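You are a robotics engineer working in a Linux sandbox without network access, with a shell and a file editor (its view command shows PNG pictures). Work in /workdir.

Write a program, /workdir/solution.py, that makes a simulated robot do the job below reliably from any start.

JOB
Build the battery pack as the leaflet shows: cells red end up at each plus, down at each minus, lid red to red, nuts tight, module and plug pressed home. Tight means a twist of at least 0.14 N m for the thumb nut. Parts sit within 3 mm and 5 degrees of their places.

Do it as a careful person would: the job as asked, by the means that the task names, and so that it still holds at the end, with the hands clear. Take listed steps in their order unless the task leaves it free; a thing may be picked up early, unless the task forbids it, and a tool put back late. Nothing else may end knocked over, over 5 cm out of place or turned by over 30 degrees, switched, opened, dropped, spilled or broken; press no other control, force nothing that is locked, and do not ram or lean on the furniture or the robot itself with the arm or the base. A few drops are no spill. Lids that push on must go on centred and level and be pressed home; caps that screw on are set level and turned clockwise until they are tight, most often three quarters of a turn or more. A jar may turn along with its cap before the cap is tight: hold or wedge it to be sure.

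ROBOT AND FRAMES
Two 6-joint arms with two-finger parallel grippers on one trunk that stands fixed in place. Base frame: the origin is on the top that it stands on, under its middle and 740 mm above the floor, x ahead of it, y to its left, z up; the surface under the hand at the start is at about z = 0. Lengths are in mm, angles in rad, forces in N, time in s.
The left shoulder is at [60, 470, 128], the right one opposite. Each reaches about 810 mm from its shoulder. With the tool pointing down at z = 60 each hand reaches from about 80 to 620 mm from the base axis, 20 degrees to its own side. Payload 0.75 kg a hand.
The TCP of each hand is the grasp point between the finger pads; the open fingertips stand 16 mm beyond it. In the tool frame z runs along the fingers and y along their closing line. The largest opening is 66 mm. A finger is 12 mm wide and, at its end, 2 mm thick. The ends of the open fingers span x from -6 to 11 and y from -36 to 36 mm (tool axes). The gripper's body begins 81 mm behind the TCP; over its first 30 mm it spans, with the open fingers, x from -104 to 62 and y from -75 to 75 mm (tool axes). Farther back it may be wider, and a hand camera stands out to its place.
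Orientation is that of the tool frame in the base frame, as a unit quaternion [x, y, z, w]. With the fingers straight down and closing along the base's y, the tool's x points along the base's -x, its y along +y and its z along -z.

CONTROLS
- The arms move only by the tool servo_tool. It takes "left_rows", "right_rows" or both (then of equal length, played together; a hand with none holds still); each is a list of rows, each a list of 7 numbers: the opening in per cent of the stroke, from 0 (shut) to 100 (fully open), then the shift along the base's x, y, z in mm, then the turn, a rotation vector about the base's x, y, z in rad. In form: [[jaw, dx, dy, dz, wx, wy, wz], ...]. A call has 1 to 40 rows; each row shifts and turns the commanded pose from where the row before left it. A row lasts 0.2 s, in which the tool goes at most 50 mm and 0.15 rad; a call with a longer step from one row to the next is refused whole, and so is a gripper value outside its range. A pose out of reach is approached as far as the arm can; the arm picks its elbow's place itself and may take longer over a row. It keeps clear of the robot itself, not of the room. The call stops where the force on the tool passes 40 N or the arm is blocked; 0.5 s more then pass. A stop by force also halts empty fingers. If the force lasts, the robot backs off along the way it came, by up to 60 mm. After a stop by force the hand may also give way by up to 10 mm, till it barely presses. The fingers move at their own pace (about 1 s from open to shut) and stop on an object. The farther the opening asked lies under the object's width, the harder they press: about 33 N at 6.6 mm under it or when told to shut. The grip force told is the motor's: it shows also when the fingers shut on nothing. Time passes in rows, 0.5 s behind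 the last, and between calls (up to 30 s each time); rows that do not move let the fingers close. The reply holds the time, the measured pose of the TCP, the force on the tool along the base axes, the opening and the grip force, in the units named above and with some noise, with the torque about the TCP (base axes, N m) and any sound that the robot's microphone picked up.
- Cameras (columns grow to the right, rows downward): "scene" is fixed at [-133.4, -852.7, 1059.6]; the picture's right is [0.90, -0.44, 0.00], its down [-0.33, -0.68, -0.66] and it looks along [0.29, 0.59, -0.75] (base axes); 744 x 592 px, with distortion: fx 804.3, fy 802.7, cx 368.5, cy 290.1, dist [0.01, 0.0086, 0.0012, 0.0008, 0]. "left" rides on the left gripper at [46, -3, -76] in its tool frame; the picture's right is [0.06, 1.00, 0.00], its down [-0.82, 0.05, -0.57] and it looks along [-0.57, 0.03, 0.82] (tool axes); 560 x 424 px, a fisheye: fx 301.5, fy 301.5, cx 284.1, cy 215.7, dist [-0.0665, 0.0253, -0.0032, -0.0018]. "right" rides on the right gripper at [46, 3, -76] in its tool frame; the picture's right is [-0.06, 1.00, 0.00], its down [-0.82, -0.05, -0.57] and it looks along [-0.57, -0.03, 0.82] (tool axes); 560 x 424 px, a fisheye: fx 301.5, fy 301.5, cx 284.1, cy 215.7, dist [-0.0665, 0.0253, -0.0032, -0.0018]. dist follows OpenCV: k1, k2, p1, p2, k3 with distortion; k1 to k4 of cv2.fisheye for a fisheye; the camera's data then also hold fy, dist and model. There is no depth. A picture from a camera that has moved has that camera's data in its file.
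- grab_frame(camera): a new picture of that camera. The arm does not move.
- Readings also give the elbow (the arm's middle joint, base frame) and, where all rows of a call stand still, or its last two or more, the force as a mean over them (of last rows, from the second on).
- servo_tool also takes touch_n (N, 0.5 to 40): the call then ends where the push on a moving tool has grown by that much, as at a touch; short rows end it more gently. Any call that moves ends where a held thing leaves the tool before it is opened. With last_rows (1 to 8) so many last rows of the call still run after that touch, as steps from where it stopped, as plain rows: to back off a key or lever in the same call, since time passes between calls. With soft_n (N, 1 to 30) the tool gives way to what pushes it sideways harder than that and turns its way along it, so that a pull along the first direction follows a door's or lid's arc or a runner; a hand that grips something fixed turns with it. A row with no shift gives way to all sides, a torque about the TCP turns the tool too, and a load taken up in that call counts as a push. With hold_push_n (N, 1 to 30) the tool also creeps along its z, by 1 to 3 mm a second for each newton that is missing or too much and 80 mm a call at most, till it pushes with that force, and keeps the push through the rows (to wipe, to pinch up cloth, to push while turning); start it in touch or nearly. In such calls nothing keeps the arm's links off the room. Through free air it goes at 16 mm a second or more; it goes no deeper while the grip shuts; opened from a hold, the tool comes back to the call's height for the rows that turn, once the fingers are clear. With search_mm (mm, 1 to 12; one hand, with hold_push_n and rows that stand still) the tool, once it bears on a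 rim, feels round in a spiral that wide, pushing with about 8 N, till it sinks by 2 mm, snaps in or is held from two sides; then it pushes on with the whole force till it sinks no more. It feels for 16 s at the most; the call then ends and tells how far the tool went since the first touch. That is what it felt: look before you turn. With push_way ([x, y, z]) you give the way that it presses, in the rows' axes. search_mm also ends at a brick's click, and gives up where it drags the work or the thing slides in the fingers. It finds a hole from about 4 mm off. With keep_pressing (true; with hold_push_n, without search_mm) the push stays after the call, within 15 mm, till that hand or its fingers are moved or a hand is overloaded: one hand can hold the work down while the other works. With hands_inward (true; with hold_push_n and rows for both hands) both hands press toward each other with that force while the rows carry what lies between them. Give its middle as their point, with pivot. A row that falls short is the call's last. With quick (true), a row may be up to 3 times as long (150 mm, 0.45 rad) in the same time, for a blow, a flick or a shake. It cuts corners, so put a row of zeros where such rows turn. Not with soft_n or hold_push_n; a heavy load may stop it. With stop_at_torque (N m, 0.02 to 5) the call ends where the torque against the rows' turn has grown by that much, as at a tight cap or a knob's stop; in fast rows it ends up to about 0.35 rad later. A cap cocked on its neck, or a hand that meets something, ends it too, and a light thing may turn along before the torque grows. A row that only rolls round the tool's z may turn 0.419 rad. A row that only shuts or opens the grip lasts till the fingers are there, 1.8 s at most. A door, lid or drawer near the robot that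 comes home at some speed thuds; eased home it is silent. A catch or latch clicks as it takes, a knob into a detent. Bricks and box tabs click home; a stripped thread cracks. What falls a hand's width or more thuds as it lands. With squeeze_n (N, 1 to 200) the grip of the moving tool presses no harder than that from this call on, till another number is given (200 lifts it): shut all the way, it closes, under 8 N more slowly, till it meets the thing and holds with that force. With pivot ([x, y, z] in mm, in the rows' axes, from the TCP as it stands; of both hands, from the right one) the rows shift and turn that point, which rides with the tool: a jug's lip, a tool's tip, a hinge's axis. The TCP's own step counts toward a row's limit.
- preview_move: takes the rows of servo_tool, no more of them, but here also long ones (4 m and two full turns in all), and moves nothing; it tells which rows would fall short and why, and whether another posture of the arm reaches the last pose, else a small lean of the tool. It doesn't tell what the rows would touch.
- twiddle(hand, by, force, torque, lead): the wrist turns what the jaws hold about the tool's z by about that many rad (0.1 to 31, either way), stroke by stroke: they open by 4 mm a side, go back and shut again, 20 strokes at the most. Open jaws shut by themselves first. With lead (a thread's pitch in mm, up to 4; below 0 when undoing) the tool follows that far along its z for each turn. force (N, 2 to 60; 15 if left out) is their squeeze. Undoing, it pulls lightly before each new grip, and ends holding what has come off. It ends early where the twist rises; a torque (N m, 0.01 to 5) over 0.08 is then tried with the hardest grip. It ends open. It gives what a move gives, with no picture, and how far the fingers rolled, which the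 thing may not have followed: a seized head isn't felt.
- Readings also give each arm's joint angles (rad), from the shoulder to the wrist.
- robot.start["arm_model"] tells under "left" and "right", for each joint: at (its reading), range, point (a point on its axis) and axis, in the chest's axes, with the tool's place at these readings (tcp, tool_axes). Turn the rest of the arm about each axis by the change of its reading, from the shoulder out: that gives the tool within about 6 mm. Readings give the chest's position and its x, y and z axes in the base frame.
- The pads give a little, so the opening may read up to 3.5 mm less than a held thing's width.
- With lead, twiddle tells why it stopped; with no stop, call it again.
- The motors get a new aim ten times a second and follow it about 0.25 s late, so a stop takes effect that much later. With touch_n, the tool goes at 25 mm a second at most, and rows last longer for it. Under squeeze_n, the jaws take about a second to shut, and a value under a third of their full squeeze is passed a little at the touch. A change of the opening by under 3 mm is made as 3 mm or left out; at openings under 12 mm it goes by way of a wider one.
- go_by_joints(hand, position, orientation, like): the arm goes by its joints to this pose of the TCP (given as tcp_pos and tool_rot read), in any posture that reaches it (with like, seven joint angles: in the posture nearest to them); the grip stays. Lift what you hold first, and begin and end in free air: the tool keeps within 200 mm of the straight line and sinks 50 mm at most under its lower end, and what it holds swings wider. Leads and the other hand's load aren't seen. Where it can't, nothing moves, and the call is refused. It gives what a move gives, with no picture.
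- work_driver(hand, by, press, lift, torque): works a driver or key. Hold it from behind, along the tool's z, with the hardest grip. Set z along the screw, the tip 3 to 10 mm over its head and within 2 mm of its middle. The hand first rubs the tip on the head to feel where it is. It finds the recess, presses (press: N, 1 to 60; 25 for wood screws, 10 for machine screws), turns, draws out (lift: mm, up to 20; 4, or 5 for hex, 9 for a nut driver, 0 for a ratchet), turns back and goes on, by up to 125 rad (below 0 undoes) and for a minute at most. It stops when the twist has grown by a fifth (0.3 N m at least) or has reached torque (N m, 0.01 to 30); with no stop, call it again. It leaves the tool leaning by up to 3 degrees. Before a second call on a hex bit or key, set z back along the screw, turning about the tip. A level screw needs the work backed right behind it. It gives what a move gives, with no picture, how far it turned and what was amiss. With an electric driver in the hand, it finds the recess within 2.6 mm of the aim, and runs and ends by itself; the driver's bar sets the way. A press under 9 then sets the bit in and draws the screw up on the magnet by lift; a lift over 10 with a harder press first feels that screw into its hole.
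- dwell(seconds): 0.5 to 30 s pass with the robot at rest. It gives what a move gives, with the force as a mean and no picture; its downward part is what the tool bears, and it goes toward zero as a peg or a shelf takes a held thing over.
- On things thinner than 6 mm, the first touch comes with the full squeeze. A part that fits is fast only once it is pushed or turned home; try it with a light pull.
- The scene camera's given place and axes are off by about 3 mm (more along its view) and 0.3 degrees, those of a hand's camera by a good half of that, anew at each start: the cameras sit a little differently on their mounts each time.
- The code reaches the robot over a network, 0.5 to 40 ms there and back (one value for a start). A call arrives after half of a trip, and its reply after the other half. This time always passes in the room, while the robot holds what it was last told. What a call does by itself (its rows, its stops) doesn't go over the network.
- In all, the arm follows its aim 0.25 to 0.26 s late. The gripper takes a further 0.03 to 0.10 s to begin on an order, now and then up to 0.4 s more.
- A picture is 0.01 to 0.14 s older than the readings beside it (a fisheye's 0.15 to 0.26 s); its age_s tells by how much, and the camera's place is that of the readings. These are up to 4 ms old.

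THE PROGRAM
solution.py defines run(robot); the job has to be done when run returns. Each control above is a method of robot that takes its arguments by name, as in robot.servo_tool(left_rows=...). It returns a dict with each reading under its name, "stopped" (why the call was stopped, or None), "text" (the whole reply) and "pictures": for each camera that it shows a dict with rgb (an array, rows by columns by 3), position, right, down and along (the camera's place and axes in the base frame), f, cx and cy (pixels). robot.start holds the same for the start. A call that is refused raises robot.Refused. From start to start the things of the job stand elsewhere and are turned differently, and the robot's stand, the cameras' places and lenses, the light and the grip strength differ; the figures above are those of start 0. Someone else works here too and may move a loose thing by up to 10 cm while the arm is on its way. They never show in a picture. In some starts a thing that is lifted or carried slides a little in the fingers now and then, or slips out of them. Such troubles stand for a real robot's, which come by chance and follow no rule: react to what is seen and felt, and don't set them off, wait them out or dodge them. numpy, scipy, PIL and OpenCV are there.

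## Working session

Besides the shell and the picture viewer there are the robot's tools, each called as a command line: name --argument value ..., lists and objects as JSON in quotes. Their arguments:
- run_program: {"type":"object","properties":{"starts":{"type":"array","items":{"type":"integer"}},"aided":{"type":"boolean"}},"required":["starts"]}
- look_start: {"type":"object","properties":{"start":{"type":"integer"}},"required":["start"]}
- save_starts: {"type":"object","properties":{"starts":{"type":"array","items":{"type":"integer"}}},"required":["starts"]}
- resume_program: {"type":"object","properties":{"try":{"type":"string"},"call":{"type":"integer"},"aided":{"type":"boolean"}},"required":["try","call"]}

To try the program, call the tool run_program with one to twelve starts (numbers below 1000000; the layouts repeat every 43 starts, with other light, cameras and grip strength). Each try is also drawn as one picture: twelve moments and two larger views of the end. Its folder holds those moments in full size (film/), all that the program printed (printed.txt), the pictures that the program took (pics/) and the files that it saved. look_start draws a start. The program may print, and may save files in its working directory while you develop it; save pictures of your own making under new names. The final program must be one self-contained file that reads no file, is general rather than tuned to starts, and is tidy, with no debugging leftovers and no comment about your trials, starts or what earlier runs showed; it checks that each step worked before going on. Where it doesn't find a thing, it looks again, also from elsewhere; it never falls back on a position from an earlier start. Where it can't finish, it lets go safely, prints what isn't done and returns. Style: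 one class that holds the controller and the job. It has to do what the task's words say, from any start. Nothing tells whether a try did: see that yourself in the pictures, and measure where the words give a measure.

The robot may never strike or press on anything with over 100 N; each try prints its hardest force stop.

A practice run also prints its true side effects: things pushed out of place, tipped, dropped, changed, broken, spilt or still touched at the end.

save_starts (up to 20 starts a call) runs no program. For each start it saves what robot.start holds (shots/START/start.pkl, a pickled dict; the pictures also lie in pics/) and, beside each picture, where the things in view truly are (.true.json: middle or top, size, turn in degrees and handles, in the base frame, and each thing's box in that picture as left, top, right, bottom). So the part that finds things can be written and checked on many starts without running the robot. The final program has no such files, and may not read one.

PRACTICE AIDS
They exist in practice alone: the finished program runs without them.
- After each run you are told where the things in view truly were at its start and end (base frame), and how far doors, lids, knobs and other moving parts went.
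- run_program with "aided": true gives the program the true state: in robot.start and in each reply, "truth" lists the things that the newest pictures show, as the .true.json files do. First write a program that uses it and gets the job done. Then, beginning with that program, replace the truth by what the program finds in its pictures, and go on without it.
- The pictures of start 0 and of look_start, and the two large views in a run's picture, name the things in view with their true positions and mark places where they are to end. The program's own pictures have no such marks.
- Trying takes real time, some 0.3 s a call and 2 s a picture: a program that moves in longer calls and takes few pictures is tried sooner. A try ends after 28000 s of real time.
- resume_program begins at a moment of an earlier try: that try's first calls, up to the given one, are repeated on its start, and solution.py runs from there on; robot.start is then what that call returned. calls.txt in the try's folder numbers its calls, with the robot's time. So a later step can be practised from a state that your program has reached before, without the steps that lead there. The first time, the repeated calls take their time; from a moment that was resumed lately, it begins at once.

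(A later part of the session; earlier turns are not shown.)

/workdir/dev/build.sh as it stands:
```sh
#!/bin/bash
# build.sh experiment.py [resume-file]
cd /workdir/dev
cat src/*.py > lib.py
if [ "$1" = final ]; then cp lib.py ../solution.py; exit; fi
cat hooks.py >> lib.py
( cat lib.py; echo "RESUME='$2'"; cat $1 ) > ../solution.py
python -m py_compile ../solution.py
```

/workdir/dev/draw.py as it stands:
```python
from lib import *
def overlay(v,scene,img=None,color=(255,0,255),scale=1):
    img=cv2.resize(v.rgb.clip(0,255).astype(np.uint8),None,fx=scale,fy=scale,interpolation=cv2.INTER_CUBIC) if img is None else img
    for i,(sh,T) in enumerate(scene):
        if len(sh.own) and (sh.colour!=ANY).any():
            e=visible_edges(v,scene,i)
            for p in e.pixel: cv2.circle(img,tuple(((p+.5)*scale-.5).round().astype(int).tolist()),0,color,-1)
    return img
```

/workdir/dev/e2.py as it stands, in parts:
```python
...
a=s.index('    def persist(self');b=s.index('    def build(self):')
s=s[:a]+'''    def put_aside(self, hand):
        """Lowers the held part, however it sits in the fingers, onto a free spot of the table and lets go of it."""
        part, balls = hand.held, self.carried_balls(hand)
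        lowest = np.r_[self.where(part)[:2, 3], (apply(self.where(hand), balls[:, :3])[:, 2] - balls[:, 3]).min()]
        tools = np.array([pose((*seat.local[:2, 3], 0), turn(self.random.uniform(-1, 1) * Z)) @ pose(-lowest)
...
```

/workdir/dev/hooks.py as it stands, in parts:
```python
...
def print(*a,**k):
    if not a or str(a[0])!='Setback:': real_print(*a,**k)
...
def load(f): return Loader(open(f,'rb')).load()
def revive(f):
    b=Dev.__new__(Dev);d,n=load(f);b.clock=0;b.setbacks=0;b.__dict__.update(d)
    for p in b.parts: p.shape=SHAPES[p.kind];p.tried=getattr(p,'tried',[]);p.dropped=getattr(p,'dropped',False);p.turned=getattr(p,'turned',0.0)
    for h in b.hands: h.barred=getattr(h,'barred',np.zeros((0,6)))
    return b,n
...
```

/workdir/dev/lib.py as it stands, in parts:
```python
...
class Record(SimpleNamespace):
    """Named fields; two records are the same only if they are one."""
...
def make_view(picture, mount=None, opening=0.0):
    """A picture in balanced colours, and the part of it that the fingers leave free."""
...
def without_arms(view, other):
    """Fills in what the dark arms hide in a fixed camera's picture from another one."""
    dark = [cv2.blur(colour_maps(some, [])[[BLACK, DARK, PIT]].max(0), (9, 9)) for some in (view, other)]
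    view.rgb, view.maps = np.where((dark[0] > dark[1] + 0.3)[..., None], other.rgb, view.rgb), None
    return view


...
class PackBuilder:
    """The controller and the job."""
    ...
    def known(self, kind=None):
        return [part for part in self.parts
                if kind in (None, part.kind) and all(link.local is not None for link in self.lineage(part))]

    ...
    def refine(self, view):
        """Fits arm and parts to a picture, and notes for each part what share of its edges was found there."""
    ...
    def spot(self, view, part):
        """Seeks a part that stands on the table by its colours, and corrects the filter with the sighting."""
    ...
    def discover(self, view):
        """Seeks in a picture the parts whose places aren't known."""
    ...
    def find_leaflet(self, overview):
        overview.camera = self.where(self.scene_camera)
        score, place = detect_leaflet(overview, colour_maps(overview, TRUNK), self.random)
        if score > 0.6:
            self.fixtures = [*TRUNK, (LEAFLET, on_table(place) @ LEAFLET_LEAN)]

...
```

```bash
cd /workdir/dev; cat src/40_arm.py src/45_grasps.py; python - <<'E'
import ast,re,collections
s=open('../solution.py').read();t=ast.parse(s)
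names=collections.Counter(re.findall(r'[A-Za-z_]\w*',s))
for n in ast.walk(t):
    if isinstance(n,(ast.FunctionDef,ast.ClassDef)) and names[n.name]<2: print('unused',n.name)
    if isinstance(n,ast.Name) and isinstance(n.ctx,ast.Store) and names[n.id]<2: print('unused',n.id,n.lineno)
    if isinstance(n,ast.alias) and names[n.asname or n.name]<2: print('unused import',n.name)
print([n.name for n in t.body if isinstance(n,ast.ClassDef)])
print(re.findall(r'.*(?:open\(|print\(|truth|pickle).*',s))
E
```

```text
# ---------------------------------------------------------------- the arms

SHOULDERS = dict(left=np.array([60, 470, 128.1]), right=np.array([60, -470, 128.1]))
JOINT_AXES, LAST_JOINT = (Z, Y, Y, Z, Y, Z), np.eye(6)[5]
LINKS = np.array([[0, 0, 0], [59.55, 0, 300], [0, 0, 200], [0, 0, 100], [0, 0, 104.7], [0, 0, 95]])
UPPER_ARM, FOREARM, HAND = length(LINKS[1]), 300.0, 199.7
ELBOW_OFFSET = np.arctan2(LINKS[1, 0], LINKS[1, 2])
JOINT_LOW, JOINT_HIGH = np.array([[-2.7, -1.5, 0.52, -1.9, 0.3, -2.98], [2.7, 1.17, 2.9, 1.9, 2.14, 2.98]])
PLAY = np.array([5.5, 10, 6, 1.5, 2, 3]) * 1e-3
MASSES = [(1, (20, 0, 190), 0.8), (2, (0, 0, 180), 1.2), (5, (0, 0, -20), 0.9)]
SOFTNESS = np.array([0, 18, 23, 0, 0, 0]) * 1e-6
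COMPLIANCE = np.array([2.6, 2.8, 3.2, 12, 15, 12]) * 1e-6
STROKE = 66.1


def chain(joints):
    """The frames of the six joints and of the tool, from the shoulder."""
    frames, end = [], np.eye(4)
    for axis, angle, link in zip(JOINT_AXES, joints, LINKS):
        frames.append(end @ spin(axis, angle))
        end = frames[-1] @ pose(link)
    return frames + [end]


def solve_joints(tools, least_bend=0.0):
    """Joint angles, elbow up, for tool poses given from the shoulder; out of reach the elbow is bent least."""
    axes = tools[..., :3, :3]
    wrist = tools[..., :3, 3] - HAND * axes[..., 2]
    swing, out = np.arctan2(wrist[..., 1], wrist[..., 0]), length(wrist[..., :2])
    bend = np.arccos(((length(wrist) ** 2 - UPPER_ARM ** 2 - FOREARM ** 2) / (2 * UPPER_ARM * FOREARM)).clip(-1, 1))
    bend = np.maximum(bend, least_bend)
    lean = np.arctan2(out, wrist[..., 2]) - np.arctan2(FOREARM * np.sin(bend), UPPER_ARM + FOREARM * np.cos(bend))
    forearm = Rotation.from_euler("ZY", np.stack([swing, lean + bend], -1).reshape(-1, 2)).as_matrix()
    rest = np.swapaxes(forearm.reshape(axes.shape), -1, -2) @ axes
    return np.stack([swing, lean - ELBOW_OFFSET, bend + ELBOW_OFFSET, np.arctan2(rest[..., 1, 2], rest[..., 0, 2]),
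                     np.arccos(rest[..., 2, 2].clip(-1, 1)), np.arctan2(rest[..., 2, 1], -rest[..., 2, 0])], -1)


def droop(joints):
    """How far each joint must be led against the arm's weight."""
    frames = chain(joints)
    masses = [(apply(frames[i], place), mass) for i, place, mass in MASSES]
    return SOFTNESS * [sum(mass * np.cross(at - frames[j][:3, 3], Z) for at, mass in masses[max(0, min(j - 1, 2)):])
                       @ frames[j][:3, :3] @ JOINT_AXES[j] for j in range(6)]


def ramp(distance, speed):
    """The share of a move that is done after each row, starting and ending gently."""
    return (1 - np.cos(np.linspace(0, np.pi, 3 + int(np.ceil(8 * distance / speed))))) / 2


def finger_balls():
    balls = []
    for z in (14.5, 12, 9, 5.5, 1.5, -3, -8.5, -15, -23, -32, -43, -56):
        back, front = -0.36 * (16 - z), 9.7 + 0.21 * (16 - z)
        inner, outer = 0.1 * (16 - z), min(2.7 + 0.4 * (16 - z), 28)
        radius = (outer - inner) / 2
        balls += [(x, inner + radius, z, radius) for x in np.linspace(back + radius * 0.8, front - radius * 0.8, 4)]
    return np.array(balls)


FINGER_BALLS = finger_balls()
BODY_BALLS = np.array([(x, y, -97, 22) for x in (-20, 10, 40) for y in (-54, -27, 0, 27, 54)]
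                      + [(x, y, z, 24) for x, z in ((-50, -110), (-82, -105), (-85, -135)) for y in (-12, 12)]
                      + [(0, 0, z, 45) for z in (-130, -165, -200, -215)], float)


def hand_balls(opening):
    """Balls that fill the gripper, in the tool's frame: x, y, z and radius."""
    finger = FINGER_BALLS + [0, opening / 2, 0, 0]
    return np.concatenate([finger, finger * [1, -1, 1, 1], BODY_BALLS])


def part_balls(shape):
    """Balls that roughly fill a part."""
    size = shape.high - shape.low
    radius = size.min() / 2
    lines = [np.linspace(low + radius, high - radius, 1 + int(np.ceil((high - low) / radius - 2.1)))
             for low, high in zip(shape.low, shape.high)]
    centres = np.stack(np.meshgrid(*lines), -1).reshape(-1, 3)
    return np.c_[centres, np.full(len(centres), radius)]


TRUNK = [(make_shape([disc(ANY, 0, 0, 49, (0, 45)), disc(ANY, 0, 0, 42, (45, 105))]), np.eye(4)),
         (make_shape([disc(ANY, 0, 0, 28, (0, 560))]), pose((0, 0, 85), turn(-0.38 * Y)))]
ARM_FOOT = make_shape([disc(ANY, 0, 0, 115, (0, 14)), disc(ANY, 0, 0, 75, (14, 170)),
                       box(ANY, (-215, 0), span(110), (0, 55))])
TRUNK += [(ARM_FOOT, pose(shoulder * (X + Y))) for shoulder in SHOULDERS.values()]
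PARKED = np.array([0, -0.35, 1.9, 0, 1.59, 0])


# ---------------------------------------------------------------- grasps

def make_seat(parent, local, entry, hover):
    """A part's place in its parent (the table is None), and the heights above it at which it enters and is clear."""
    return Record(parent=parent, local=local, entry=entry, hover=hover)


def make_grasp(centre, approach, closing, width, depth, cost, ahead=4.0):
    """The tool's pose in a part's frame that has the part's centre of grip so far ahead of and beyond the TCP."""
    axes = np.column_stack([np.cross(closing, approach), closing, approach])
    return Record(tool=pose(centre - axes @ (ahead, 0, depth), axes), width=width, opening=width + min(12, 0.7 * width),
                  cost=cost, unsteady=(centre[0] / 35) ** 2)


def leaning(closing, degrees):
    return turn(np.radians(degrees) * closing) @ -Z


def both_ways(*leans):
    return [way * lean for lean in leans for way in (1, -1)]


def fan(centre, closings, width, depth, leans, cost=0.0):
    """Grasps that lean from straight down by these angles about the closing line."""
    return [make_grasp(np.array(centre), leaning(closing, lean), closing, width, depth,
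                       cost + 0.3 * (min(abs(lean), 180 - abs(lean)) / 45) ** 2)
            for closing in closings for lean in leans]


def flipped(grasps):
    return [Record(**{**vars(grasp), "tool": spin(Y, np.pi) @ grasp.tool}) for grasp in grasps]


def for_relay(grasps):
    """Grasps that serve only to lay a part down elsewhere, not to fit it."""
    return [Record(**{**vars(grasp), "unsteady": np.inf}) for grasp in grasps]


def bar_grasps(closings):
    return [grasp for x in (0, 22, -22, 44, -44, 66, -66)
            for grasp in fan((x, 0, 6.5), closings, 30, 11, [0, *both_ways(15, 30)], (x / 90) ** 2)]


CELL_GRASPS = (fan((0, 0, 18), [Y], 18, 3, [0, *both_ways(12, 24, 36)])
               + fan((0, 0, 19), [Y], 18, 11, both_ways(35, 45, 55), 0.5)
               + [make_grasp(0 * Z, X, Y, 18, 10, 0.2)])
GRASPS = dict(
    cell=CELL_GRASPS + flipped(CELL_GRASPS),
    spacer=bar_grasps([Y]), lid=bar_grasps([Y, -Y]),
    nut=fan((0, 0, 11.5), [Y], 20.2, 10.5, [0])
    + for_relay(fan((0, 0, 11.5), [Y], 20.2, 10.5, both_ways(15, 30, 45, 60, 75, 90, 105, 120))
                + fan((0, 0, 9), [Y], 20.2, 13, both_ways(140, 160, 179))),
    module=fan((0, 0, 14.5), [Y, -Y], 12.5, 12, [0]) + fan((0, 0, 15), [Y, -Y], 12.5, 13.3, both_ways(15, 30), 0.1)
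    + for_relay(fan((0, 0, 8.7), [X, -X], 46, 12, both_ways(20, 35), 0.5)),
    plug=fan((0, 0, 15.5), [X, -X], 18.6, 13.5, [0, *both_ways(35, 45, 55, 72, 90, 108, 125)])
    + for_relay([make_grasp(16 * Z, turn(lean * Z) @ Y, closing, 32, 13.5, 2)
                 for closing in (Z, -Z) for lean in (0, *both_ways(0.3, 0.6))]))
TURNING_GRASP = make_grasp(11.5 * Z, -Z, Y, 20.2, 10.5, 0, 0)
# The turns after which a part is as before.
EQUALS = {kind: np.array([spin(Z, 2 * np.pi * i / count) for i in range(count)])
          for kind, count in dict(cell=24, nut=24, spacer=2, plug=2, lid=1, module=1).items()}
# How a part can be left lying on the table.
RESTS = dict(cell=[pose(9 * Z, turn(np.pi / 2 * Y))], plug=[pose((0, 16, 5.7), turn(np.pi / 2 * X)), np.eye(4)],
             **{kind: [np.eye(4)] for kind in ("cradle", "stand", "spacer", "lid", "nut", "module")})
# How else it may lie once it has been dropped.
TUMBLES = dict(cell=[pose(CELL_HALF * Z), pose(CELL_HALF * Z) @ spin(Y, np.pi)],
               nut=[pose(height * Z) @ spin(Y, tilt) @ pose(-8 * Z)
                    for height, tilt in ((9.6, np.pi / 3), (10.16, np.pi / 2), (8, np.pi))])


def rests_of(part):
    return RESTS[part.kind] + (TUMBLES.get(part.kind, []) if part.dropped else [])
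unused run
unused __init__
['Record', 'Setback', 'NoWay', 'Impasse', 'PackBuilder']
['                print("Setback:", setback)', '            print("Can\'t go on:", repr(trouble))', '            print("Not done: clear the hands")', '            print("Not done:", step.name)']
```

run_program --starts '[221,222,223,224,225,226,227,228,229,230,231,232]'

```text
start 221: the program ran to its end; ended at 249 s after 70 calls; force stops 0; side effects: none; picture: runs/068_start221/film.png
truly, at the start (base frame, mm): cell cradle middle [175.0, -32.0, 45.0], turned 36.0 degrees; teal cell middle [183.0, 227.0, 38.0], turned -61.0 degrees; teal cell middle [130.0, 241.0, 38.0], turned -11.0 degrees; teal cell middle [166.0, 175.0, 38.0], turned 39.0 degrees; teal cell middle [148.0, 208.0, 38.0], turned 89.0 degrees; teal cell middle [314.0, 200.0, 9.0], turned -22.0 degrees; teal cell middle [201.0, 194.0, 38.0], turned -171.0 degrees; yellow cell spacer middle [75.0, -234.0, 6.0], turned -88.0 degrees; contact lid middle [274.0, -249.0, 10.0], turned -103.0 degrees; thumb nut middle [322.0, -89.0, 8.0], turned 83.0 degrees; thumb nut middle [351.0, -261.0, 8.0], turned 27.0 degrees; blue protection module middle [314.0, 397.0, 9.0], turned -98.0 degrees; orange link plug middle [462.0, -280.0, 6.0], turned 48.0 degrees; battery pack leaflet middle [507.0, 24.0, 133.0], turned -94.0 degrees; cell stand middle [166.0, 218.0, 10.0], turned -61.0 degrees
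truly, at the end (base frame, mm): cell cradle middle [175.0, -32.0, 45.0], turned 36.0 degrees; teal cell middle [183.0, 227.0, 38.0], turned -61.0 degrees; teal cell middle [130.0, 241.0, 38.0], turned -11.0 degrees; teal cell middle [166.0, 175.0, 38.0], turned 39.0 degrees; teal cell middle [148.0, 208.0, 38.0], turned 89.0 degrees; teal cell middle [314.0, 200.0, 9.0], turned -22.0 degrees; teal cell middle [201.0, 194.0, 38.0], turned -171.0 degrees; yellow cell spacer middle [75.0, -234.0, 6.0], turned -88.0 degrees; contact lid middle [274.0, -249.0, 10.0], turned -103.0 degrees; thumb nut middle [322.0, -89.0, 8.0], turned 83.0 degrees; thumb nut middle [351.0, -261.0, 8.0], turned 27.0 degrees; blue protection module middle [314.0, 397.0, 9.0], turned -98.0 degrees; orange link plug middle [462.0, -280.0, 6.0], turned 48.0 degrees; cell stand middle [166.0, 218.0, 10.0], turned -61.0 degrees
Can't go on: Impasse("can't find the cell")
Not done: put a cell into socket 1
Not done: put a cell into socket 3
Not done: put a cell into socket 5
Not done: put a cell into socket 2
Not done: put a cell into socket 4
Not done: put a cell into socket 6
Not done: put on the spacer
Not done: put on the lid
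Not done: set on thumb nut 1
Not done: tighten thumb nut 1
Not done: set on thumb nut 2
Not done: tighten thumb nut 2
Not done: press in the module
Not done: press in the plug

start 222: the program ran to its end; ended at 1488 s after 690 calls; force stops 0; side effects: none; picture: runs/068_start222/film.png
truly, at the start (base frame, mm): cell cradle middle [241.0, 64.0, 45.0], turned 63.0 degrees; teal cell middle [331.0, 300.0, 9.0], turned 168.0 degrees; teal cell middle [221.0, 322.0, 38.0], turned -44.0 degrees; teal cell middle [216.0, 246.0, 38.0], turned 6.0 degrees; teal cell middle [219.0, 284.0, 38.0], turned 56.0 degrees; teal cell middle [261.0, 319.0, 38.0], turned 106.0 degrees; teal cell middle [256.0, 243.0, 38.0], turned 156.0 degrees; yellow cell spacer middle [120.0, -54.0, 6.0], turned 92.0 degrees; contact lid middle [223.0, -165.0, 10.0], turned -108.0 degrees; thumb nut middle [344.0, -61.0, 8.0], turned -90.0 degrees; thumb nut middle [419.0, -108.0, 8.0], turned -54.0 degrees; blue protection module middle [287.0, 465.0, 9.0], turned -44.0 degrees; orange link plug middle [427.0, -158.0, 6.0], turned -31.0 degrees; battery pack leaflet middle [495.0, 144.0, 133.0], turned -86.0 degrees; cell stand middle [239.0, 283.0, 10.0], turned -94.0 degrees
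truly, at the end (base frame, mm): cell cradle middle [242.0, 63.0, 45.0], turned 63.0 degrees; teal cell middle [258.0, 92.0, 42.0], turned 152.0 degrees; teal cell middle [268.0, 112.0, 42.0], turned -128.0 degrees; teal cell middle [237.0, 53.0, 42.0], turned 28.0 degrees; teal cell middle [247.0, 73.0, 42.0], turned 32.0 degrees; teal cell middle [217.0, 14.0, 42.0], turned -7.0 degrees; teal cell middle [227.0, 34.0, 42.0], turned 88.0 degrees; yellow cell spacer middle [243.0, 63.0, 69.0], turned 62.0 degrees; contact lid middle [243.0, 62.0, 84.0], turned 63.0 degrees; thumb nut middle [278.0, 133.0, 93.0], turned -24.0 degrees; thumb nut middle [206.0, -8.0, 93.0], turned 131.0 degrees; blue protection module middle [233.0, 43.0, 96.0], turned 63.0 degrees; orange link plug middle [259.0, 95.0, 102.0], turned -116.0 degrees; cell stand middle [238.0, 283.0, 10.0], turned -95.0 degrees; battery pack leaflet middle [495.0, 144.0, 133.0], turned -86.0 degrees
Setback: the right arm was stopped: stopped in row 9 (right hand): the held thing left the tool; the commanded pose is now the measured one
Setback: the nut is not where it was
Setback: the right arm was stopped: stopped in row 21 (right hand): the held thing left the tool; the commanded pose is now the measured one

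start 223: the program ran to its end; ended at 1489 s after 742 calls; force stops 0; side effects: none; picture: runs/068_start223/film.png
truly, at the start (base frame, mm): 
truly, at the end (base frame, mm): cell cradle middle [269.0, -4.0, 45.0], turned -108.0 degrees; teal cell middle [286.0, 48.0, 42.0], turned 118.0 degrees; teal cell middle [252.0, -56.0, 42.0], turned -97.0 degrees; teal cell middle [259.0, -36.0, 42.0], turned 128.0 degrees; teal cell middle [265.0, -14.0, 42.0], turned 41.0 degrees; teal cell middle [273.0, 6.0, 42.0], turned -162.0 degrees; teal cell middle [279.0, 28.0, 42.0], turned 97.0 degrees; yellow cell spacer middle [269.0, -4.0, 69.0], turned -108.0 degrees; contact lid middle [269.0, -3.0, 84.0], turned -108.0 degrees; thumb nut middle [245.0, -79.0, 93.0], turned -120.0 degrees; thumb nut middle [294.0, 71.0, 93.0], turned 144.0 degrees; blue protection module middle [276.0, 18.0, 95.0], turned -108.0 degrees; orange link plug middle [258.0, -38.0, 102.0], turned 72.0 degrees; cell stand middle [317.0, 188.0, 10.0], turned -89.0 degrees
Setback: the right arm was stopped: stopped in row 11 (right hand): the held thing left the tool; the commanded pose is now the measured one
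Setback: the nut is not where it was

start 224: the program ran to its end; ended at 1257 s after 608 calls; force stops 0; side effects: none; picture: runs/068_start224/film.png
truly, at the start (base frame, mm): 
truly, at the end (base frame, mm): cell cradle middle [229.0, 23.0, 45.0], turned -56.0 degrees; teal cell middle [199.0, 69.0, 42.0], turned 168.0 degrees; teal cell middle [260.0, -23.0, 42.0], turned -37.0 degrees; teal cell middle [247.0, -4.0, 42.0], turned 33.0 degrees; teal cell middle [235.0, 14.0, 42.0], turned 92.0 degrees; teal cell middle [223.0, 32.0, 42.0], turned -12.0 degrees; teal cell middle [211.0, 50.0, 42.0], turned 164.0 degrees; yellow cell spacer middle [229.0, 23.0, 69.0], turned 123.0 degrees; contact lid middle [229.0, 23.0, 84.0], turned -56.0 degrees; thumb nut middle [273.0, -42.0, 93.0], turned -55.0 degrees; thumb nut middle [185.0, 89.0, 93.0], turned 171.0 degrees; blue protection module middle [217.0, 42.0, 95.0], turned -56.0 degrees; orange link plug middle [249.0, -7.0, 102.0], turned 125.0 degrees; cell stand middle [263.0, 203.0, 10.0], turned -88.0 degrees
Setback: the nut is not where it was

start 225: the program ran to its end; ended at 1391 s after 696 calls; force stops 0; side effects: none; picture: runs/068_start225/film.png
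truly, at the start (base frame, mm): cell cradle middle [442.0, 349.0, 45.0], turned -53.0 degrees; teal cell middle [163.0, 184.0, 38.0], turned -91.0 degrees; teal cell middle [124.0, 223.0, 38.0], turned -41.0 degrees; teal cell middle [122.0, 147.0, 38.0], turned 9.0 degrees; teal cell middle [123.0, 185.0, 38.0], turned 59.0 degrees; teal cell middle [164.0, 222.0, 38.0], turned 109.0 degrees; teal cell middle [162.0, 146.0, 38.0], turned 159.0 degrees; yellow cell spacer middle [232.0, -4.0, 6.0], turned -128.0 degrees; contact lid middle [220.0, -249.0, 10.0], turned -113.0 degrees; thumb nut middle [324.0, -118.0, 8.0], turned 17.0 degrees; thumb nut middle [326.0, -221.0, 8.0], turned 154.0 degrees; blue protection module middle [305.0, 366.0, 9.0], turned 19.0 degrees; orange link plug middle [364.0, -309.0, 6.0], turned 126.0 degrees; battery pack leaflet middle [528.0, -28.0, 133.0], turned -95.0 degrees; cell stand middle [143.0, 185.0, 10.0], turned -91.0 degrees
truly, at the end (base frame, mm): cell cradle middle [441.0, 348.0, 45.0], turned -53.0 degrees; teal cell middle [461.0, 322.0, 42.0], turned -173.0 degrees; teal cell middle [475.0, 304.0, 42.0], turned -17.0 degrees; teal cell middle [408.0, 392.0, 42.0], turned 93.0 degrees; teal cell middle [448.0, 340.0, 42.0], turned 96.0 degrees; teal cell middle [435.0, 357.0, 42.0], turned 22.0 degrees; teal cell middle [421.0, 375.0, 42.0], turned -177.0 degrees; yellow cell spacer middle [441.0, 348.0, 69.0], turned -53.0 degrees; contact lid middle [441.0, 348.0, 84.0], turned -52.0 degrees; thumb nut middle [393.0, 411.0, 93.0], turned 39.0 degrees; thumb nut middle [489.0, 286.0, 93.0], turned -178.0 degrees; blue protection module middle [428.0, 365.0, 95.0], turned -52.0 degrees; orange link plug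 middle [463.0, 320.0, 102.0], turned 127.0 degrees; cell stand middle [143.0, 184.0, 10.0], turned -91.0 degrees
Setback: the spacer is not where it was

start 226: the program ran to its end; ended at 1477 s after 798 calls; force stops 0; side effects: none; picture: runs/068_start226/film.png
truly, at the start (base frame, mm): cell cradle middle [167.0, -29.0, 45.0], turned -176.0 degrees; teal cell middle [129.0, 120.0, 38.0], turned -60.0 degrees; teal cell middle [76.0, 133.0, 38.0], turned -10.0 degrees; teal cell middle [114.0, 67.0, 38.0], turned 40.0 degrees; teal cell middle [95.0, 100.0, 38.0], turned 90.0 degrees; teal cell middle [228.0, 221.0, 9.0], turned -13.0 degrees; teal cell middle [148.0, 88.0, 38.0], turned -170.0 degrees; yellow cell spacer middle [-10.0, -160.0, 6.0], turned -57.0 degrees; contact lid middle [223.0, -232.0, 10.0], turned -84.0 degrees; thumb nut middle [321.0, -162.0, 8.0], turned -64.0 degrees; thumb nut middle [312.0, -261.0, 8.0], turned -144.0 degrees; blue protection module middle [126.0, 335.0, 9.0], turned 3.0 degrees; orange link plug middle [391.0, -307.0, 6.0], turned 60.0 degrees; battery pack leaflet middle [437.0, 81.0, 133.0], turned -90.0 degrees; cell stand middle [112.0, 110.0, 10.0], turned -60.0 degrees
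truly, at the end (base frame, mm): cell cradle middle [167.0, -28.0, 45.0], turned -177.0 degrees; teal cell middle [178.0, -28.0, 42.0], turned 33.0 degrees; teal cell middle [199.0, -26.0, 42.0], turned 54.0 degrees; teal cell middle [221.0, -25.0, 42.0], turned 149.0 degrees; teal cell middle [111.0, -31.0, 42.0], turned -177.0 degrees; teal cell middle [134.0, -30.0, 42.0], turned -44.0 degrees; teal cell middle [156.0, -29.0, 42.0], turned -122.0 degrees; yellow cell spacer middle [167.0, -28.0, 69.0], turned -177.0 degrees; contact lid middle [166.0, -28.0, 84.0], turned -177.0 degrees; thumb nut middle [88.0, -33.0, 93.0], turned 116.0 degrees; thumb nut middle [246.0, -24.0, 93.0], turned -155.0 degrees; blue protection module middle [188.0, -27.0, 95.0], turned -176.0 degrees; orange link plug middle [130.0, -30.0, 102.0], turned -176.0 degrees; battery pack leaflet middle [437.0, 81.0, 133.0], turned -90.0 degrees

start 227: the program ran to its end; ended at 1326 s after 645 calls; force stops 0; side effects: none; picture: runs/068_start227/film.png
truly, at the start (base frame, mm): 
truly, at the end (base frame, mm): cell cradle middle [179.0, 48.0, 45.0], turned -178.0 degrees; teal cell middle [234.0, 50.0, 42.0], turned -133.0 degrees; teal cell middle [124.0, 46.0, 42.0], turned 157.0 degrees; teal cell middle [190.0, 49.0, 42.0], turned -132.0 degrees; teal cell middle [168.0, 48.0, 42.0], turned 152.0 degrees; teal cell middle [146.0, 47.0, 42.0], turned 78.0 degrees; teal cell middle [212.0, 49.0, 42.0], turned 177.0 degrees; yellow cell spacer middle [179.0, 48.0, 69.0], turned -178.0 degrees; contact lid middle [179.0, 48.0, 84.0], turned -178.0 degrees; thumb nut middle [100.0, 45.0, 93.0], turned -66.0 degrees; thumb nut middle [258.0, 51.0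, 93.0], turned 151.0 degrees; blue protection module middle [201.0, 49.0, 95.0], turned -177.0 degrees; orange link plug middle [143.0, 47.0, 102.0], turned -178.0 degrees; cell stand middle [326.0, 195.0, 10.0], turned -119.0 degrees

start 228: the program ran to its end; ended at 1263 s after 616 calls; force stops 0; side effects: none; picture: runs/068_start228/film.png
truly, at the start (base frame, mm): 
truly, at the end (base frame, mm): cell cradle middle [202.0, 46.0, 45.0], turned -100.0 degrees; teal cell middle [204.0, 56.0, 42.0], turned 140.0 degrees; teal cell middle [193.0, -8.0, 42.0], turned -109.0 degrees; teal cell middle [197.0, 13.0, 42.0], turned 47.0 degrees; teal cell middle [200.0, 35.0, 42.0], turned 49.0 degrees; teal cell middle [211.0, 100.0, 42.0], turned -35.0 degrees; teal cell middle [208.0, 78.0, 42.0], turned 106.0 degrees; yellow cell spacer middle [202.0, 46.0, 69.0], turned 80.0 degrees; contact lid middle [202.0, 47.0, 84.0], turned -100.0 degrees; thumb nut middle [189.0, -32.0, 93.0], turned -169.0 degrees; thumb nut middle [216.0, 124.0, 93.0], turned 136.0 degrees; blue protection module middle [206.0, 69.0, 95.0], turned -99.0 degrees; orange link plug middle [195.0, 11.0, 102.0], turned 81.0 degrees; cell stand middle [214.0, 241.0, 10.0], turned -114.0 degrees
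Setback: the plug sits askew in the fingers

start 229: the program ran to its end; ended at 1342 s after 676 calls; force stops 0; side effects: none; picture: runs/068_start229/film.png
truly, at the start (base frame, mm): cell cradle middle [213.0, 6.0, 45.0], turned -95.0 degrees; teal cell middle [199.0, 216.0, 38.0], turned -56.0 degrees; teal cell middle [144.0, 225.0, 38.0], turned -6.0 degrees; teal cell middle [187.0, 162.0, 38.0], turned 44.0 degrees; teal cell middle [166.0, 194.0, 38.0], turned 94.0 degrees; teal cell middle [358.0, 306.0, 9.0], turned 0.0 degrees; teal cell middle [220.0, 184.0, 38.0], turned -166.0 degrees; yellow cell spacer middle [116.0, -52.0, 6.0], turned -79.0 degrees; contact lid middle [176.0, -225.0, 10.0], turned 168.0 degrees; thumb nut middle [347.0, -74.0, 8.0], turned 1.0 degrees; thumb nut middle [319.0, -200.0, 8.0], turned -43.0 degrees; blue protection module middle [131.0, 320.0, 9.0], turned -141.0 degrees; orange link plug middle [396.0, -280.0, 6.0], turned 128.0 degrees; battery pack leaflet middle [548.0, 55.0, 133.0], turned -94.0 degrees; cell stand middle [182.0, 205.0, 10.0], turned -56.0 degrees
truly, at the end (base frame, mm): cell cradle middle [214.0, 6.0, 45.0], turned -94.0 degrees; teal cell middle [215.0, 18.0, 42.0], turned 155.0 degrees; teal cell middle [216.0, 39.0, 42.0], turned -44.0 degrees; teal cell middle [218.0, 61.0, 42.0], turned 51.0 degrees; teal cell middle [210.0, -49.0, 42.0], turned 71.0 degrees; teal cell middle [211.0, -27.0, 42.0], turned -1.0 degrees; teal cell middle [213.0, -5.0, 42.0], turned 142.0 degrees; yellow cell spacer middle [214.0, 6.0, 69.0], turned -95.0 degrees; contact lid middle [214.0, 6.0, 84.0], turned -94.0 degrees; thumb nut middle [208.0, -72.0, 93.0], turned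 -29.0 degrees; thumb nut middle [220.0, 85.0, 93.0], turned -82.0 degrees; blue protection module middle [216.0, 29.0, 96.0], turned -94.0 degrees; orange link plug middle [211.0, -29.0, 102.0], turned 85.0 degrees; cell stand middle [182.0, 205.0, 10.0], turned -56.0 degrees

start 230: the program ran to its end; ended at 1234 s after 627 calls; force stops 0; side effects: none; picture: runs/068_start230/film.png
truly, at the start (base frame, mm): cell cradle middle [151.0, 105.0, 45.0], turned 84.0 degrees; teal cell middle [318.0, 250.0, 38.0], turned -81.0 degrees; teal cell middle [273.0, 281.0, 38.0], turned -31.0 degrees; teal cell middle [284.0, 206.0, 38.0], turned 19.0 degrees; teal cell middle [279.0, 244.0, 38.0], turned 69.0 degrees; teal cell middle [258.0, 438.0, 9.0], turned 167.0 degrees; teal cell middle [324.0, 212.0, 38.0], turned 169.0 degrees; yellow cell spacer middle [306.0, -201.0, 6.0], turned -106.0 degrees; contact lid middle [222.0, -146.0, 10.0], turned -98.0 degrees; thumb nut middle [319.0, 112.0, 8.0], turned 4.0 degrees; thumb nut middle [236.0, 39.0, 8.0], turned 105.0 degrees; blue protection module middle [188.0, 389.0, 9.0], turned -89.0 degrees; orange link plug middle [295.0, -67.0, 6.0], turned -143.0 degrees; cell stand middle [298.0, 247.0, 10.0], turned -81.0 degrees; battery pack leaflet middle [488.0, 124.0, 133.0], turned -96.0 degrees
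truly, at the end (base frame, mm): cell cradle middle [153.0, 105.0, 45.0], turned 82.0 degrees; teal cell middle [152.0, 93.0, 42.0], turned 127.0 degrees; teal cell middle [160.0, 159.0, 42.0], turned -92.0 degrees; teal cell middle [146.0, 50.0, 42.0], turned 48.0 degrees; teal cell middle [155.0, 115.0, 42.0], turned 52.0 degrees; teal cell middle [157.0, 137.0, 42.0], turned 156.0 degrees; teal cell middle [149.0, 72.0, 42.0], turned 107.0 degrees; yellow cell spacer middle [153.0, 105.0, 69.0], turned -98.0 degrees; contact lid middle [153.0, 105.0, 84.0], turned 83.0 degrees; thumb nut middle [142.0, 26.0, 93.0], turned -65.0 degrees; thumb nut middle [163.0, 183.0, 93.0], turned 9.0 degrees; blue protection module middle [151.0, 83.0, 95.0], turned 83.0 degrees; orange link plug middle [158.0, 140.0, 102.0], turned -97.0 degrees; cell stand middle [298.0, 248.0, 10.0], turned -81.0 degrees; battery pack leaflet middle [488.0, 124.0, 133.0], turned -96.0 degrees

start 231: the program ran to its end; ended at 1487 s after 729 calls; force stops 0; side effects: none; picture: runs/068_start231/film.png
truly, at the start (base frame, mm): cell cradle middle [239.0, 152.0, 45.0], turned -3.0 degrees; teal cell middle [351.0, 291.0, 38.0], turned -130.0 degrees; teal cell middle [345.0, 346.0, 38.0], turned -80.0 degrees; teal cell middle [177.0, 286.0, 9.0], turned 164.0 degrees; teal cell middle [320.0, 317.0, 38.0], turned 20.0 degrees; teal cell middle [376.0, 321.0, 38.0], turned 70.0 degrees; teal cell middle [327.0, 262.0, 38.0], turned 120.0 degrees; yellow cell spacer middle [185.0, -157.0, 6.0], turned -99.0 degrees; contact lid middle [270.0, 1.0, 10.0], turned -91.0 degrees; thumb nut middle [417.0, 133.0, 8.0], turned 79.0 degrees; blue protection module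 middle [389.0, 439.0, 9.0], turned 117.0 degrees; orange link plug middle [331.0, -160.0, 6.0], turned -91.0 degrees; cell stand middle [336.0, 304.0, 10.0], turned -130.0 degrees; battery pack leaflet middle [549.0, 142.0, 133.0], turned -91.0 degrees
truly, at the end (base frame, mm): cell cradle middle [239.0, 153.0, 45.0], turned -4.0 degrees; teal cell middle [228.0, 154.0, 42.0], turned -144.0 degrees; teal cell middle [250.0, 152.0, 42.0], turned -134.0 degrees; teal cell middle [271.0, 151.0, 42.0], turned -91.0 degrees; teal cell middle [294.0, 149.0, 42.0], turned 56.0 degrees; teal cell middle [184.0, 157.0, 42.0], turned 61.0 degrees; teal cell middle [206.0, 155.0, 42.0], turned 170.0 degrees; yellow cell spacer middle [239.0, 153.0, 69.0], turned 176.0 degrees; contact lid middle [239.0, 153.0, 84.0], turned -4.0 degrees; thumb nut middle [160.0, 159.0, 93.0], turned 107.0 degrees; thumb nut middle [317.0, 148.0, 93.0], turned -79.0 degrees; blue protection module middle [217.0, 155.0, 95.0], turned -3.0 degrees; orange link plug middle [274.0, 151.0, 102.0], turned 177.0 degrees; cell stand middle [336.0, 304.0, 10.0], turned -130.0 degrees; battery pack leaflet middle [549.0, 142.0, 133.0], turned -91.0 degrees
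Setback: the plug doesn't go into its place

start 232: the program ran to its end; ended at 1319 s after 631 calls; force stops 0; side effects: none; picture: runs/068_start232/film.png
truly, at the start (base frame, mm): cell cradle middle [294.0, 89.0, 45.0], turned -90.0 degrees; teal cell middle [163.0, 245.0, 38.0], turned -89.0 degrees; teal cell middle [122.0, 282.0, 38.0], turned -39.0 degrees; teal cell middle [123.0, 206.0, 38.0], turned 11.0 degrees; teal cell middle [123.0, 244.0, 38.0], turned 61.0 degrees; teal cell middle [313.0, 348.0, 9.0], turned 99.0 degrees; teal cell middle [163.0, 207.0, 38.0], turned 161.0 degrees; yellow cell spacer middle [160.0, 43.0, 6.0], turned 130.0 degrees; contact lid middle [168.0, -142.0, 10.0], turned -101.0 degrees; thumb nut middle [309.0, -64.0, 8.0], turned -6.0 degrees; thumb nut middle [236.0, -98.0, 8.0], turned -136.0 degrees; blue protection module middle [231.0, 375.0, 9.0], turned -76.0 degrees; orange link plug middle [472.0, -105.0, 6.0], turned 154.0 degrees; battery pack leaflet middle [494.0, 174.0, 133.0], turned -89.0 degrees; cell stand middle [143.0, 244.0, 10.0], turned -89.0 degrees
truly, at the end (base frame, mm): cell cradle middle [297.0, 88.0, 45.0], turned -92.0 degrees; teal cell middle [297.0, 98.0, 42.0], turned 148.0 degrees; teal cell middle [295.0, 33.0, 42.0], turned -57.0 degrees; teal cell middle [299.0, 143.0, 42.0], turned 53.0 degrees; teal cell middle [296.0, 77.0, 42.0], turned 58.0 degrees; teal cell middle [295.0, 55.0, 42.0], turned 177.0 degrees; teal cell middle [298.0, 121.0, 42.0], turned 144.0 degrees; yellow cell spacer middle [297.0, 87.0, 69.0], turned 88.0 degrees; contact lid middle [296.0, 87.0, 84.0], turned -92.0 degrees; thumb nut middle [294.0, 9.0, 93.0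], turned -61.0 degrees; thumb nut middle [299.0, 167.0, 93.0], turned 179.0 degrees; blue protection module middle [297.0, 109.0, 95.0], turned -92.0 degrees; orange link plug middle [295.0, 51.0, 102.0], turned 88.0 degrees; cell stand middle [143.0, 244.0, 10.0], turned -89.0 degrees; battery pack leaflet middle [494.0, 174.0, 133.0], turned -89.0 degrees
```

```bash
cd /workdir/dev; export OMP_NUM_THREADS=1; ls ../runs/068_start221/pics | grep png | tr '\n' ' '; python - <<'E'
import cv2,numpy as np,glob,os
fs=sorted(glob.glob('../runs/068_start221/pics/*.png'))[3:15];T=[]
for f in fs:
    im=cv2.resize(cv2.imread(f),(448,339));cv2.putText(im,os.path.basename(f)[:-4],(3,14),0,.5,(0,255,255),1);T.append(im)
cv2.imwrite('m1.png',np.vstack([np.hstack(T[i:i+4]) for i in range(0,len(T),4)]))
E
./build.sh y1.py; cat y1.py
```

```text
000_left.png 000_right.png 000_scene.png 007_scene.png 010_left.png 014_right.png 017_scene.png 020_left.png 024_right.png 027_right.png 031_right.png 037_left.png 039_left.png 043_left.png 047_right.png 051_left.png 055_right.png 058_scene.png 060_right.png 064_right.png 069_left.png 072_left.png 074_left.png 078_right.png 082_left.png 085_left.png 087_left.png 089_left.png def experiment(b):
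    if RESUME: b.take_stock=lambda:None
    b.build()
```

View /workdir/dev/m1.png

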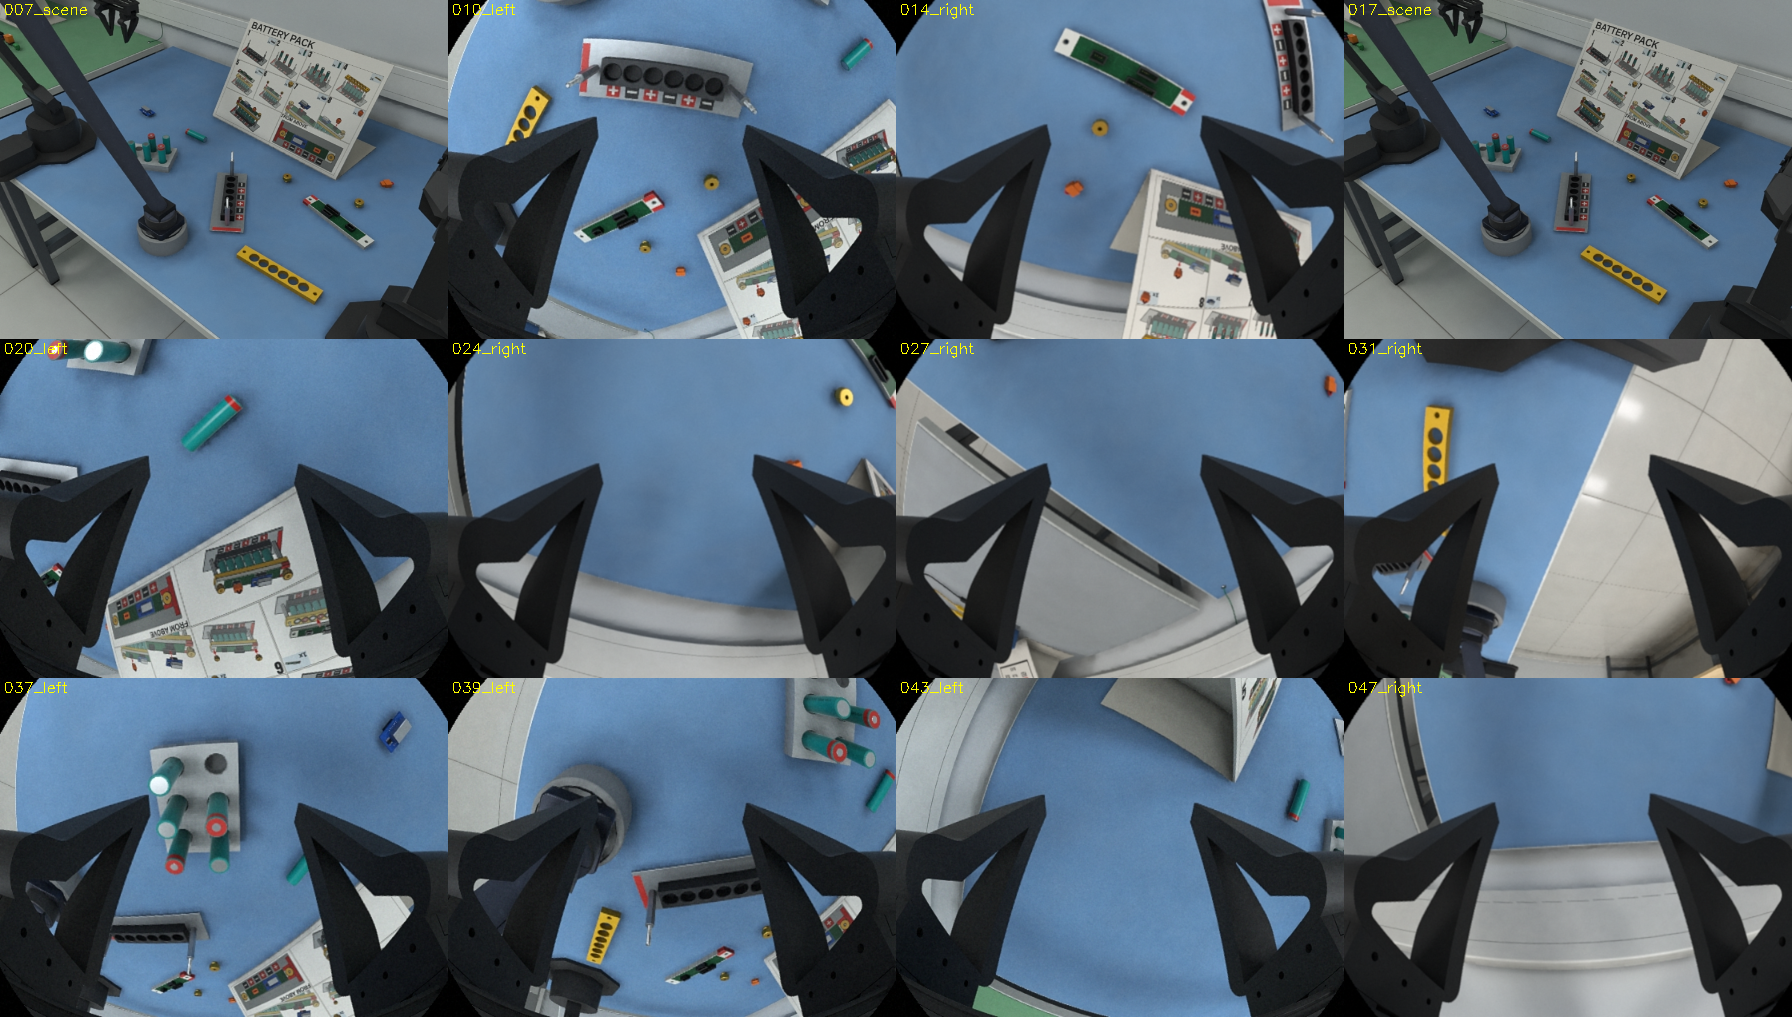

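run_program --starts '[221]'

```text
start 221: the program ran to its end; ended at 1193 s after 589 calls; force stops 0; side effects: none; picture: runs/069_start221/film.png
truly, at the start (base frame, mm): cell cradle middle [175.0, -32.0, 45.0], turned 36.0 degrees; teal cell middle [183.0, 227.0, 38.0], turned -61.0 degrees; teal cell middle [130.0, 241.0, 38.0], turned -11.0 degrees; teal cell middle [166.0, 175.0, 38.0], turned 39.0 degrees; teal cell middle [148.0, 208.0, 38.0], turned 89.0 degrees; teal cell middle [314.0, 200.0, 9.0], turned -22.0 degrees; teal cell middle [201.0, 194.0, 38.0], turned -171.0 degrees; yellow cell spacer middle [75.0, -234.0, 6.0], turned -88.0 degrees; contact lid middle [274.0, -249.0, 10.0], turned -103.0 degrees; thumb nut middle [322.0, -89.0, 8.0], turned 83.0 degrees; thumb nut middle [351.0, -261.0, 8.0], turned 27.0 degrees; blue protection module middle [314.0, 397.0, 9.0], turned -98.0 degrees; orange link plug middle [462.0, -280.0, 6.0], turned 48.0 degrees; battery pack leaflet middle [507.0, 24.0, 133.0], turned -94.0 degrees; cell stand middle [166.0, 218.0, 10.0], turned -61.0 degrees
truly, at the end (base frame, mm): cell cradle middle [180.0, -38.0, 45.0], turned 32.0 degrees; teal cell middle [134.0, -67.0, 42.0], turned 177.0 degrees; yellow cell spacer middle [181.0, -38.0, 69.0], turned -148.0 degrees; contact lid middle [180.0, -38.0, 84.0], turned 32.0 degrees; thumb nut middle [113.0, -79.0, 93.0], turned 60.0 degrees; thumb nut middle [247.0, 4.0, 93.0], turned 60.0 degrees; blue protection module middle [162.0, -50.0, 95.0], turned 32.0 degrees; orange link plug middle [210.0, -19.0, 102.0], turned -149.0 degrees; cell stand middle [165.0, 218.0, 10.0], turned -61.0 degrees
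0 setbacks; real 725 s
```

```bash
cd /workdir/dev; export OMP_NUM_THREADS=1; sed -n 1,48p ../runs/069_start221/log.txt | cut -c1-170; cat > z1.py <<'E'
from draw import *
import json,glob
r='../runs/068_start221'
def pic(f):
    p=json.load(open(f[:-4]+'.json'));p['rgb']=cv2.imread(f)[...,::-1];return p
fs=sorted(glob.glob(r+'/pics/*.png'))
import lib
b,_=revive('../runs/069_start221/pre_5.pkl');b.robot=Record(say=lambda *a:real_print(*a) if 'fit' not in a[0] and 'seen' not in a else 0,n=0,truth=None)
os.chdir('/tmp');fs=['/workdir/dev/'+f for f in fs]
def picture(f):
    name=f[:-4].split('_')[-1];hand=b.scene_camera if name=='scene' else b.hands[name=='right']
    b.robot.grab_frame=lambda camera:dict(pictures={camera:pic(f)});real_print('--',os.path.basename(f))
    return PackBuilder.picture(b,hand)
ov=without_arms(picture(fs[3]),make_view(pic(fs[2])));b.find_leaflet(ov);b.discover(ov)
for f,p in ((fs[4],b.cradle),(fs[5],b.lid)):
    v=picture(f);b.spot(v,p);b.refine(v);b.discover(v)
for f in fs[6:14]:
    v=picture(f)
    if 'scene' not in f: b.refine(v)
    b.discover(v)
    if len(b.known())==14: break
E
python z1.py
```

```text
1 ! go_by_joints [] None
3 ! go_by_joints [] None
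5   find_leaflet [468.  25. 133.] -95.0 [] False
5   spot s cr0 True 0.99 [169. -30.   0.] None
5   spot s st1 False 0.67
5   spot s ce2 False 0.67
5   spot s sp8 True 1.00 [  68. -235.    0.] None
5   spot s li9 True 1.00 [ 268. -249.    0.] None
5   spot s nu10 True 0.98 [ 343. -264.    0.] None
5   spot s nu11 True 0.98 [314. -91.   0.] None
5   spot s mo12 True 0.86 [308. 394.   0.] None
5    fit s 2.0mm 0.16deg cr0:0.82 sp8:0.98 li9:0.74 nu10:0.88 nu11:0.85 mo12:0.43 pl13:0.89 0.2s
5   try_out pl13 tilt 90 0.89 []
5    fit s 2.9mm 0.19deg cr0:0.82 sp8:0.98 li9:0.73 nu10:0.88 nu11:0.85 mo12:0.45 pl13:0.32 0.2s
5   try_out pl13 tilt 0 0.32 []
5   spot s pl13 True 0.91 [ 441. -271.    6.] None
5    fit s 0.2mm 0.20deg cr0:0.83 sp8:0.98 li9:0.73 nu10:0.93 nu11:0.85 mo12:0.41 pl13:0.91 0.2s
7   spot l cr0 True 0.92 [172. -30.  -0.] None
7    fit l 3.3mm 0.71deg cr0:0.80 sp8:0.84 li9:0.67 nu11:1.00 0.2s
7   spot l st1 False 0.34
7    fit l 0.3mm 0.05deg cr0:0.77 ce2:0.41 sp8:0.85 li9:0.67 nu11:1.00 0.1s
7   seen ce2 0.41 0.42 732
7   spot l ce2 False 0.25
7    fit l 0.3mm 0.04deg cr0:0.79 sp8:0.85 li9:0.68 nu11:1.00 0.1s
10   spot r li9 True 1.00 [ 270. -247.    0.] None
10    fit r 2.3mm 1.45deg cr0:0.39 li9:0.63 nu10:1.00 nu11:0.90 pl13:0.94 0.1s
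10   spot r st1 False 0.28
10    fit r 0.4mm 0.08deg cr0:0.40 li9:0.63 nu10:1.00 nu11:0.90 pl13:0.96 0.1s
10   seen ce2 0.00 0.00 0 hidden None
10   spot r ce2 False 0.22
10    fit r 0.4mm 0.08deg cr0:0.40 li9:0.63 nu10:1.00 nu11:0.90 pl13:0.96 0.1s
10   find_leaflet [474.  29. 133.] -95.0 [] None
10 == checkpoint put a cell into socket 1
12   spot s st1 True 0.70 [157. 195.   0.] None
12   count_cells [('ce2', -1), ('ce3', -1)]
12   count_cells [('ce2', -1), ('ce3', -1), ('ce4', -1), ('ce5', 1)]
12   count_cells [('ce2', -1), ('ce3', -1), ('ce4', -1), ('ce5', 1)]
12   spot s ce6 False 0.67
12    fit s 0.5mm 0.02deg cr0:0.85 st1:0.31 ce2:0.52 ce3:0.79 ce4:0.42 ce5:0.73 sp8:0.96 li9:0.62 nu10:0.90 nu11:0.77 mo12:0.38 pl13:0.91 0.2s
14    fit l 0.4mm 0.31deg st1:0.54 ce2:0.76 ce3:0.61 ce5:0.76 li9:0.70 nu10:0.77 nu11:0.92 0.2s
14   count_cells [('ce2', -1), ('ce3', -1), ('ce4', -1), ('ce5', 1), ('ce6', 1)]
14   count_cells [('ce2', -1), ('ce3', -1), ('ce4', -1), ('ce5', 1), ('ce6', 1)]
14   spot l ce7 True 1.00 [309. 201.   9.] None
14    fit l 1.4mm 0.14deg st1:0.71 ce2:0.79 ce3:0.59 ce5:0.72 ce6:0.77 ce7:0.91 li9:0.70 nu10:0.77 nu11:0.92 0.2s
16    fit l 1.3mm 0.38deg cr0:0.67 ce7:0.74 sp8:0.85 0.1s
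16   spot l st1 True 0.86 [161. 219.   0.] None
16   count_cells [('ce2', -1), ('ce3', 1), ('ce4', 1), ('ce5', -1), ('ce6', -1)]
16    fit l 0.7mm 0.10deg cr0:0.66 st1:0.97 ce2:0.92 ce3:0.58 ce4:1.00 ce5:0.71 ce6:0.78 ce7:0.77 sp8:0.84 0.2s
-- 007_scene.pngTraceback (most recent call last):
  File "/workdir/dev/z1.py", line 14, in <module>
    ov=without_arms(picture(fs[3]),make_view(pic(fs[2])));b.find_leaflet(ov);b.discover(ov)
                                                          ~~~~~~~~~~~~~~^^^^
  File "/workdir/dev/lib.py", line 2070, in f
    r=getattr(PackBuilder,name)(s,*a,**k);t=show(s,r,*a)
                                            ~~~~^^^^^^^^
  File "/workdir/dev/lib.py", line 2116, in <lambda>
    find_leaflet=traced('find_leaflet',lambda s,r,v:[apply(s.fixtures[-1][1],(0,0,149)).round(),np.degrees(untwist(s.fixtures[-1][1]@inverse(LEAFLET_LEAN))[5]).round(),[(t['centre'],t['yaw']) for t in s.robot.start.get('truth',[]) if 'leaf' in t['name']],s.cradle.local is not None and vs_truth(s,s.cradle)])
                                                                                                                                                                                                         ^^^^^^^^^^^^^
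AttributeError: 'Record' object has no attribute 'start'
```

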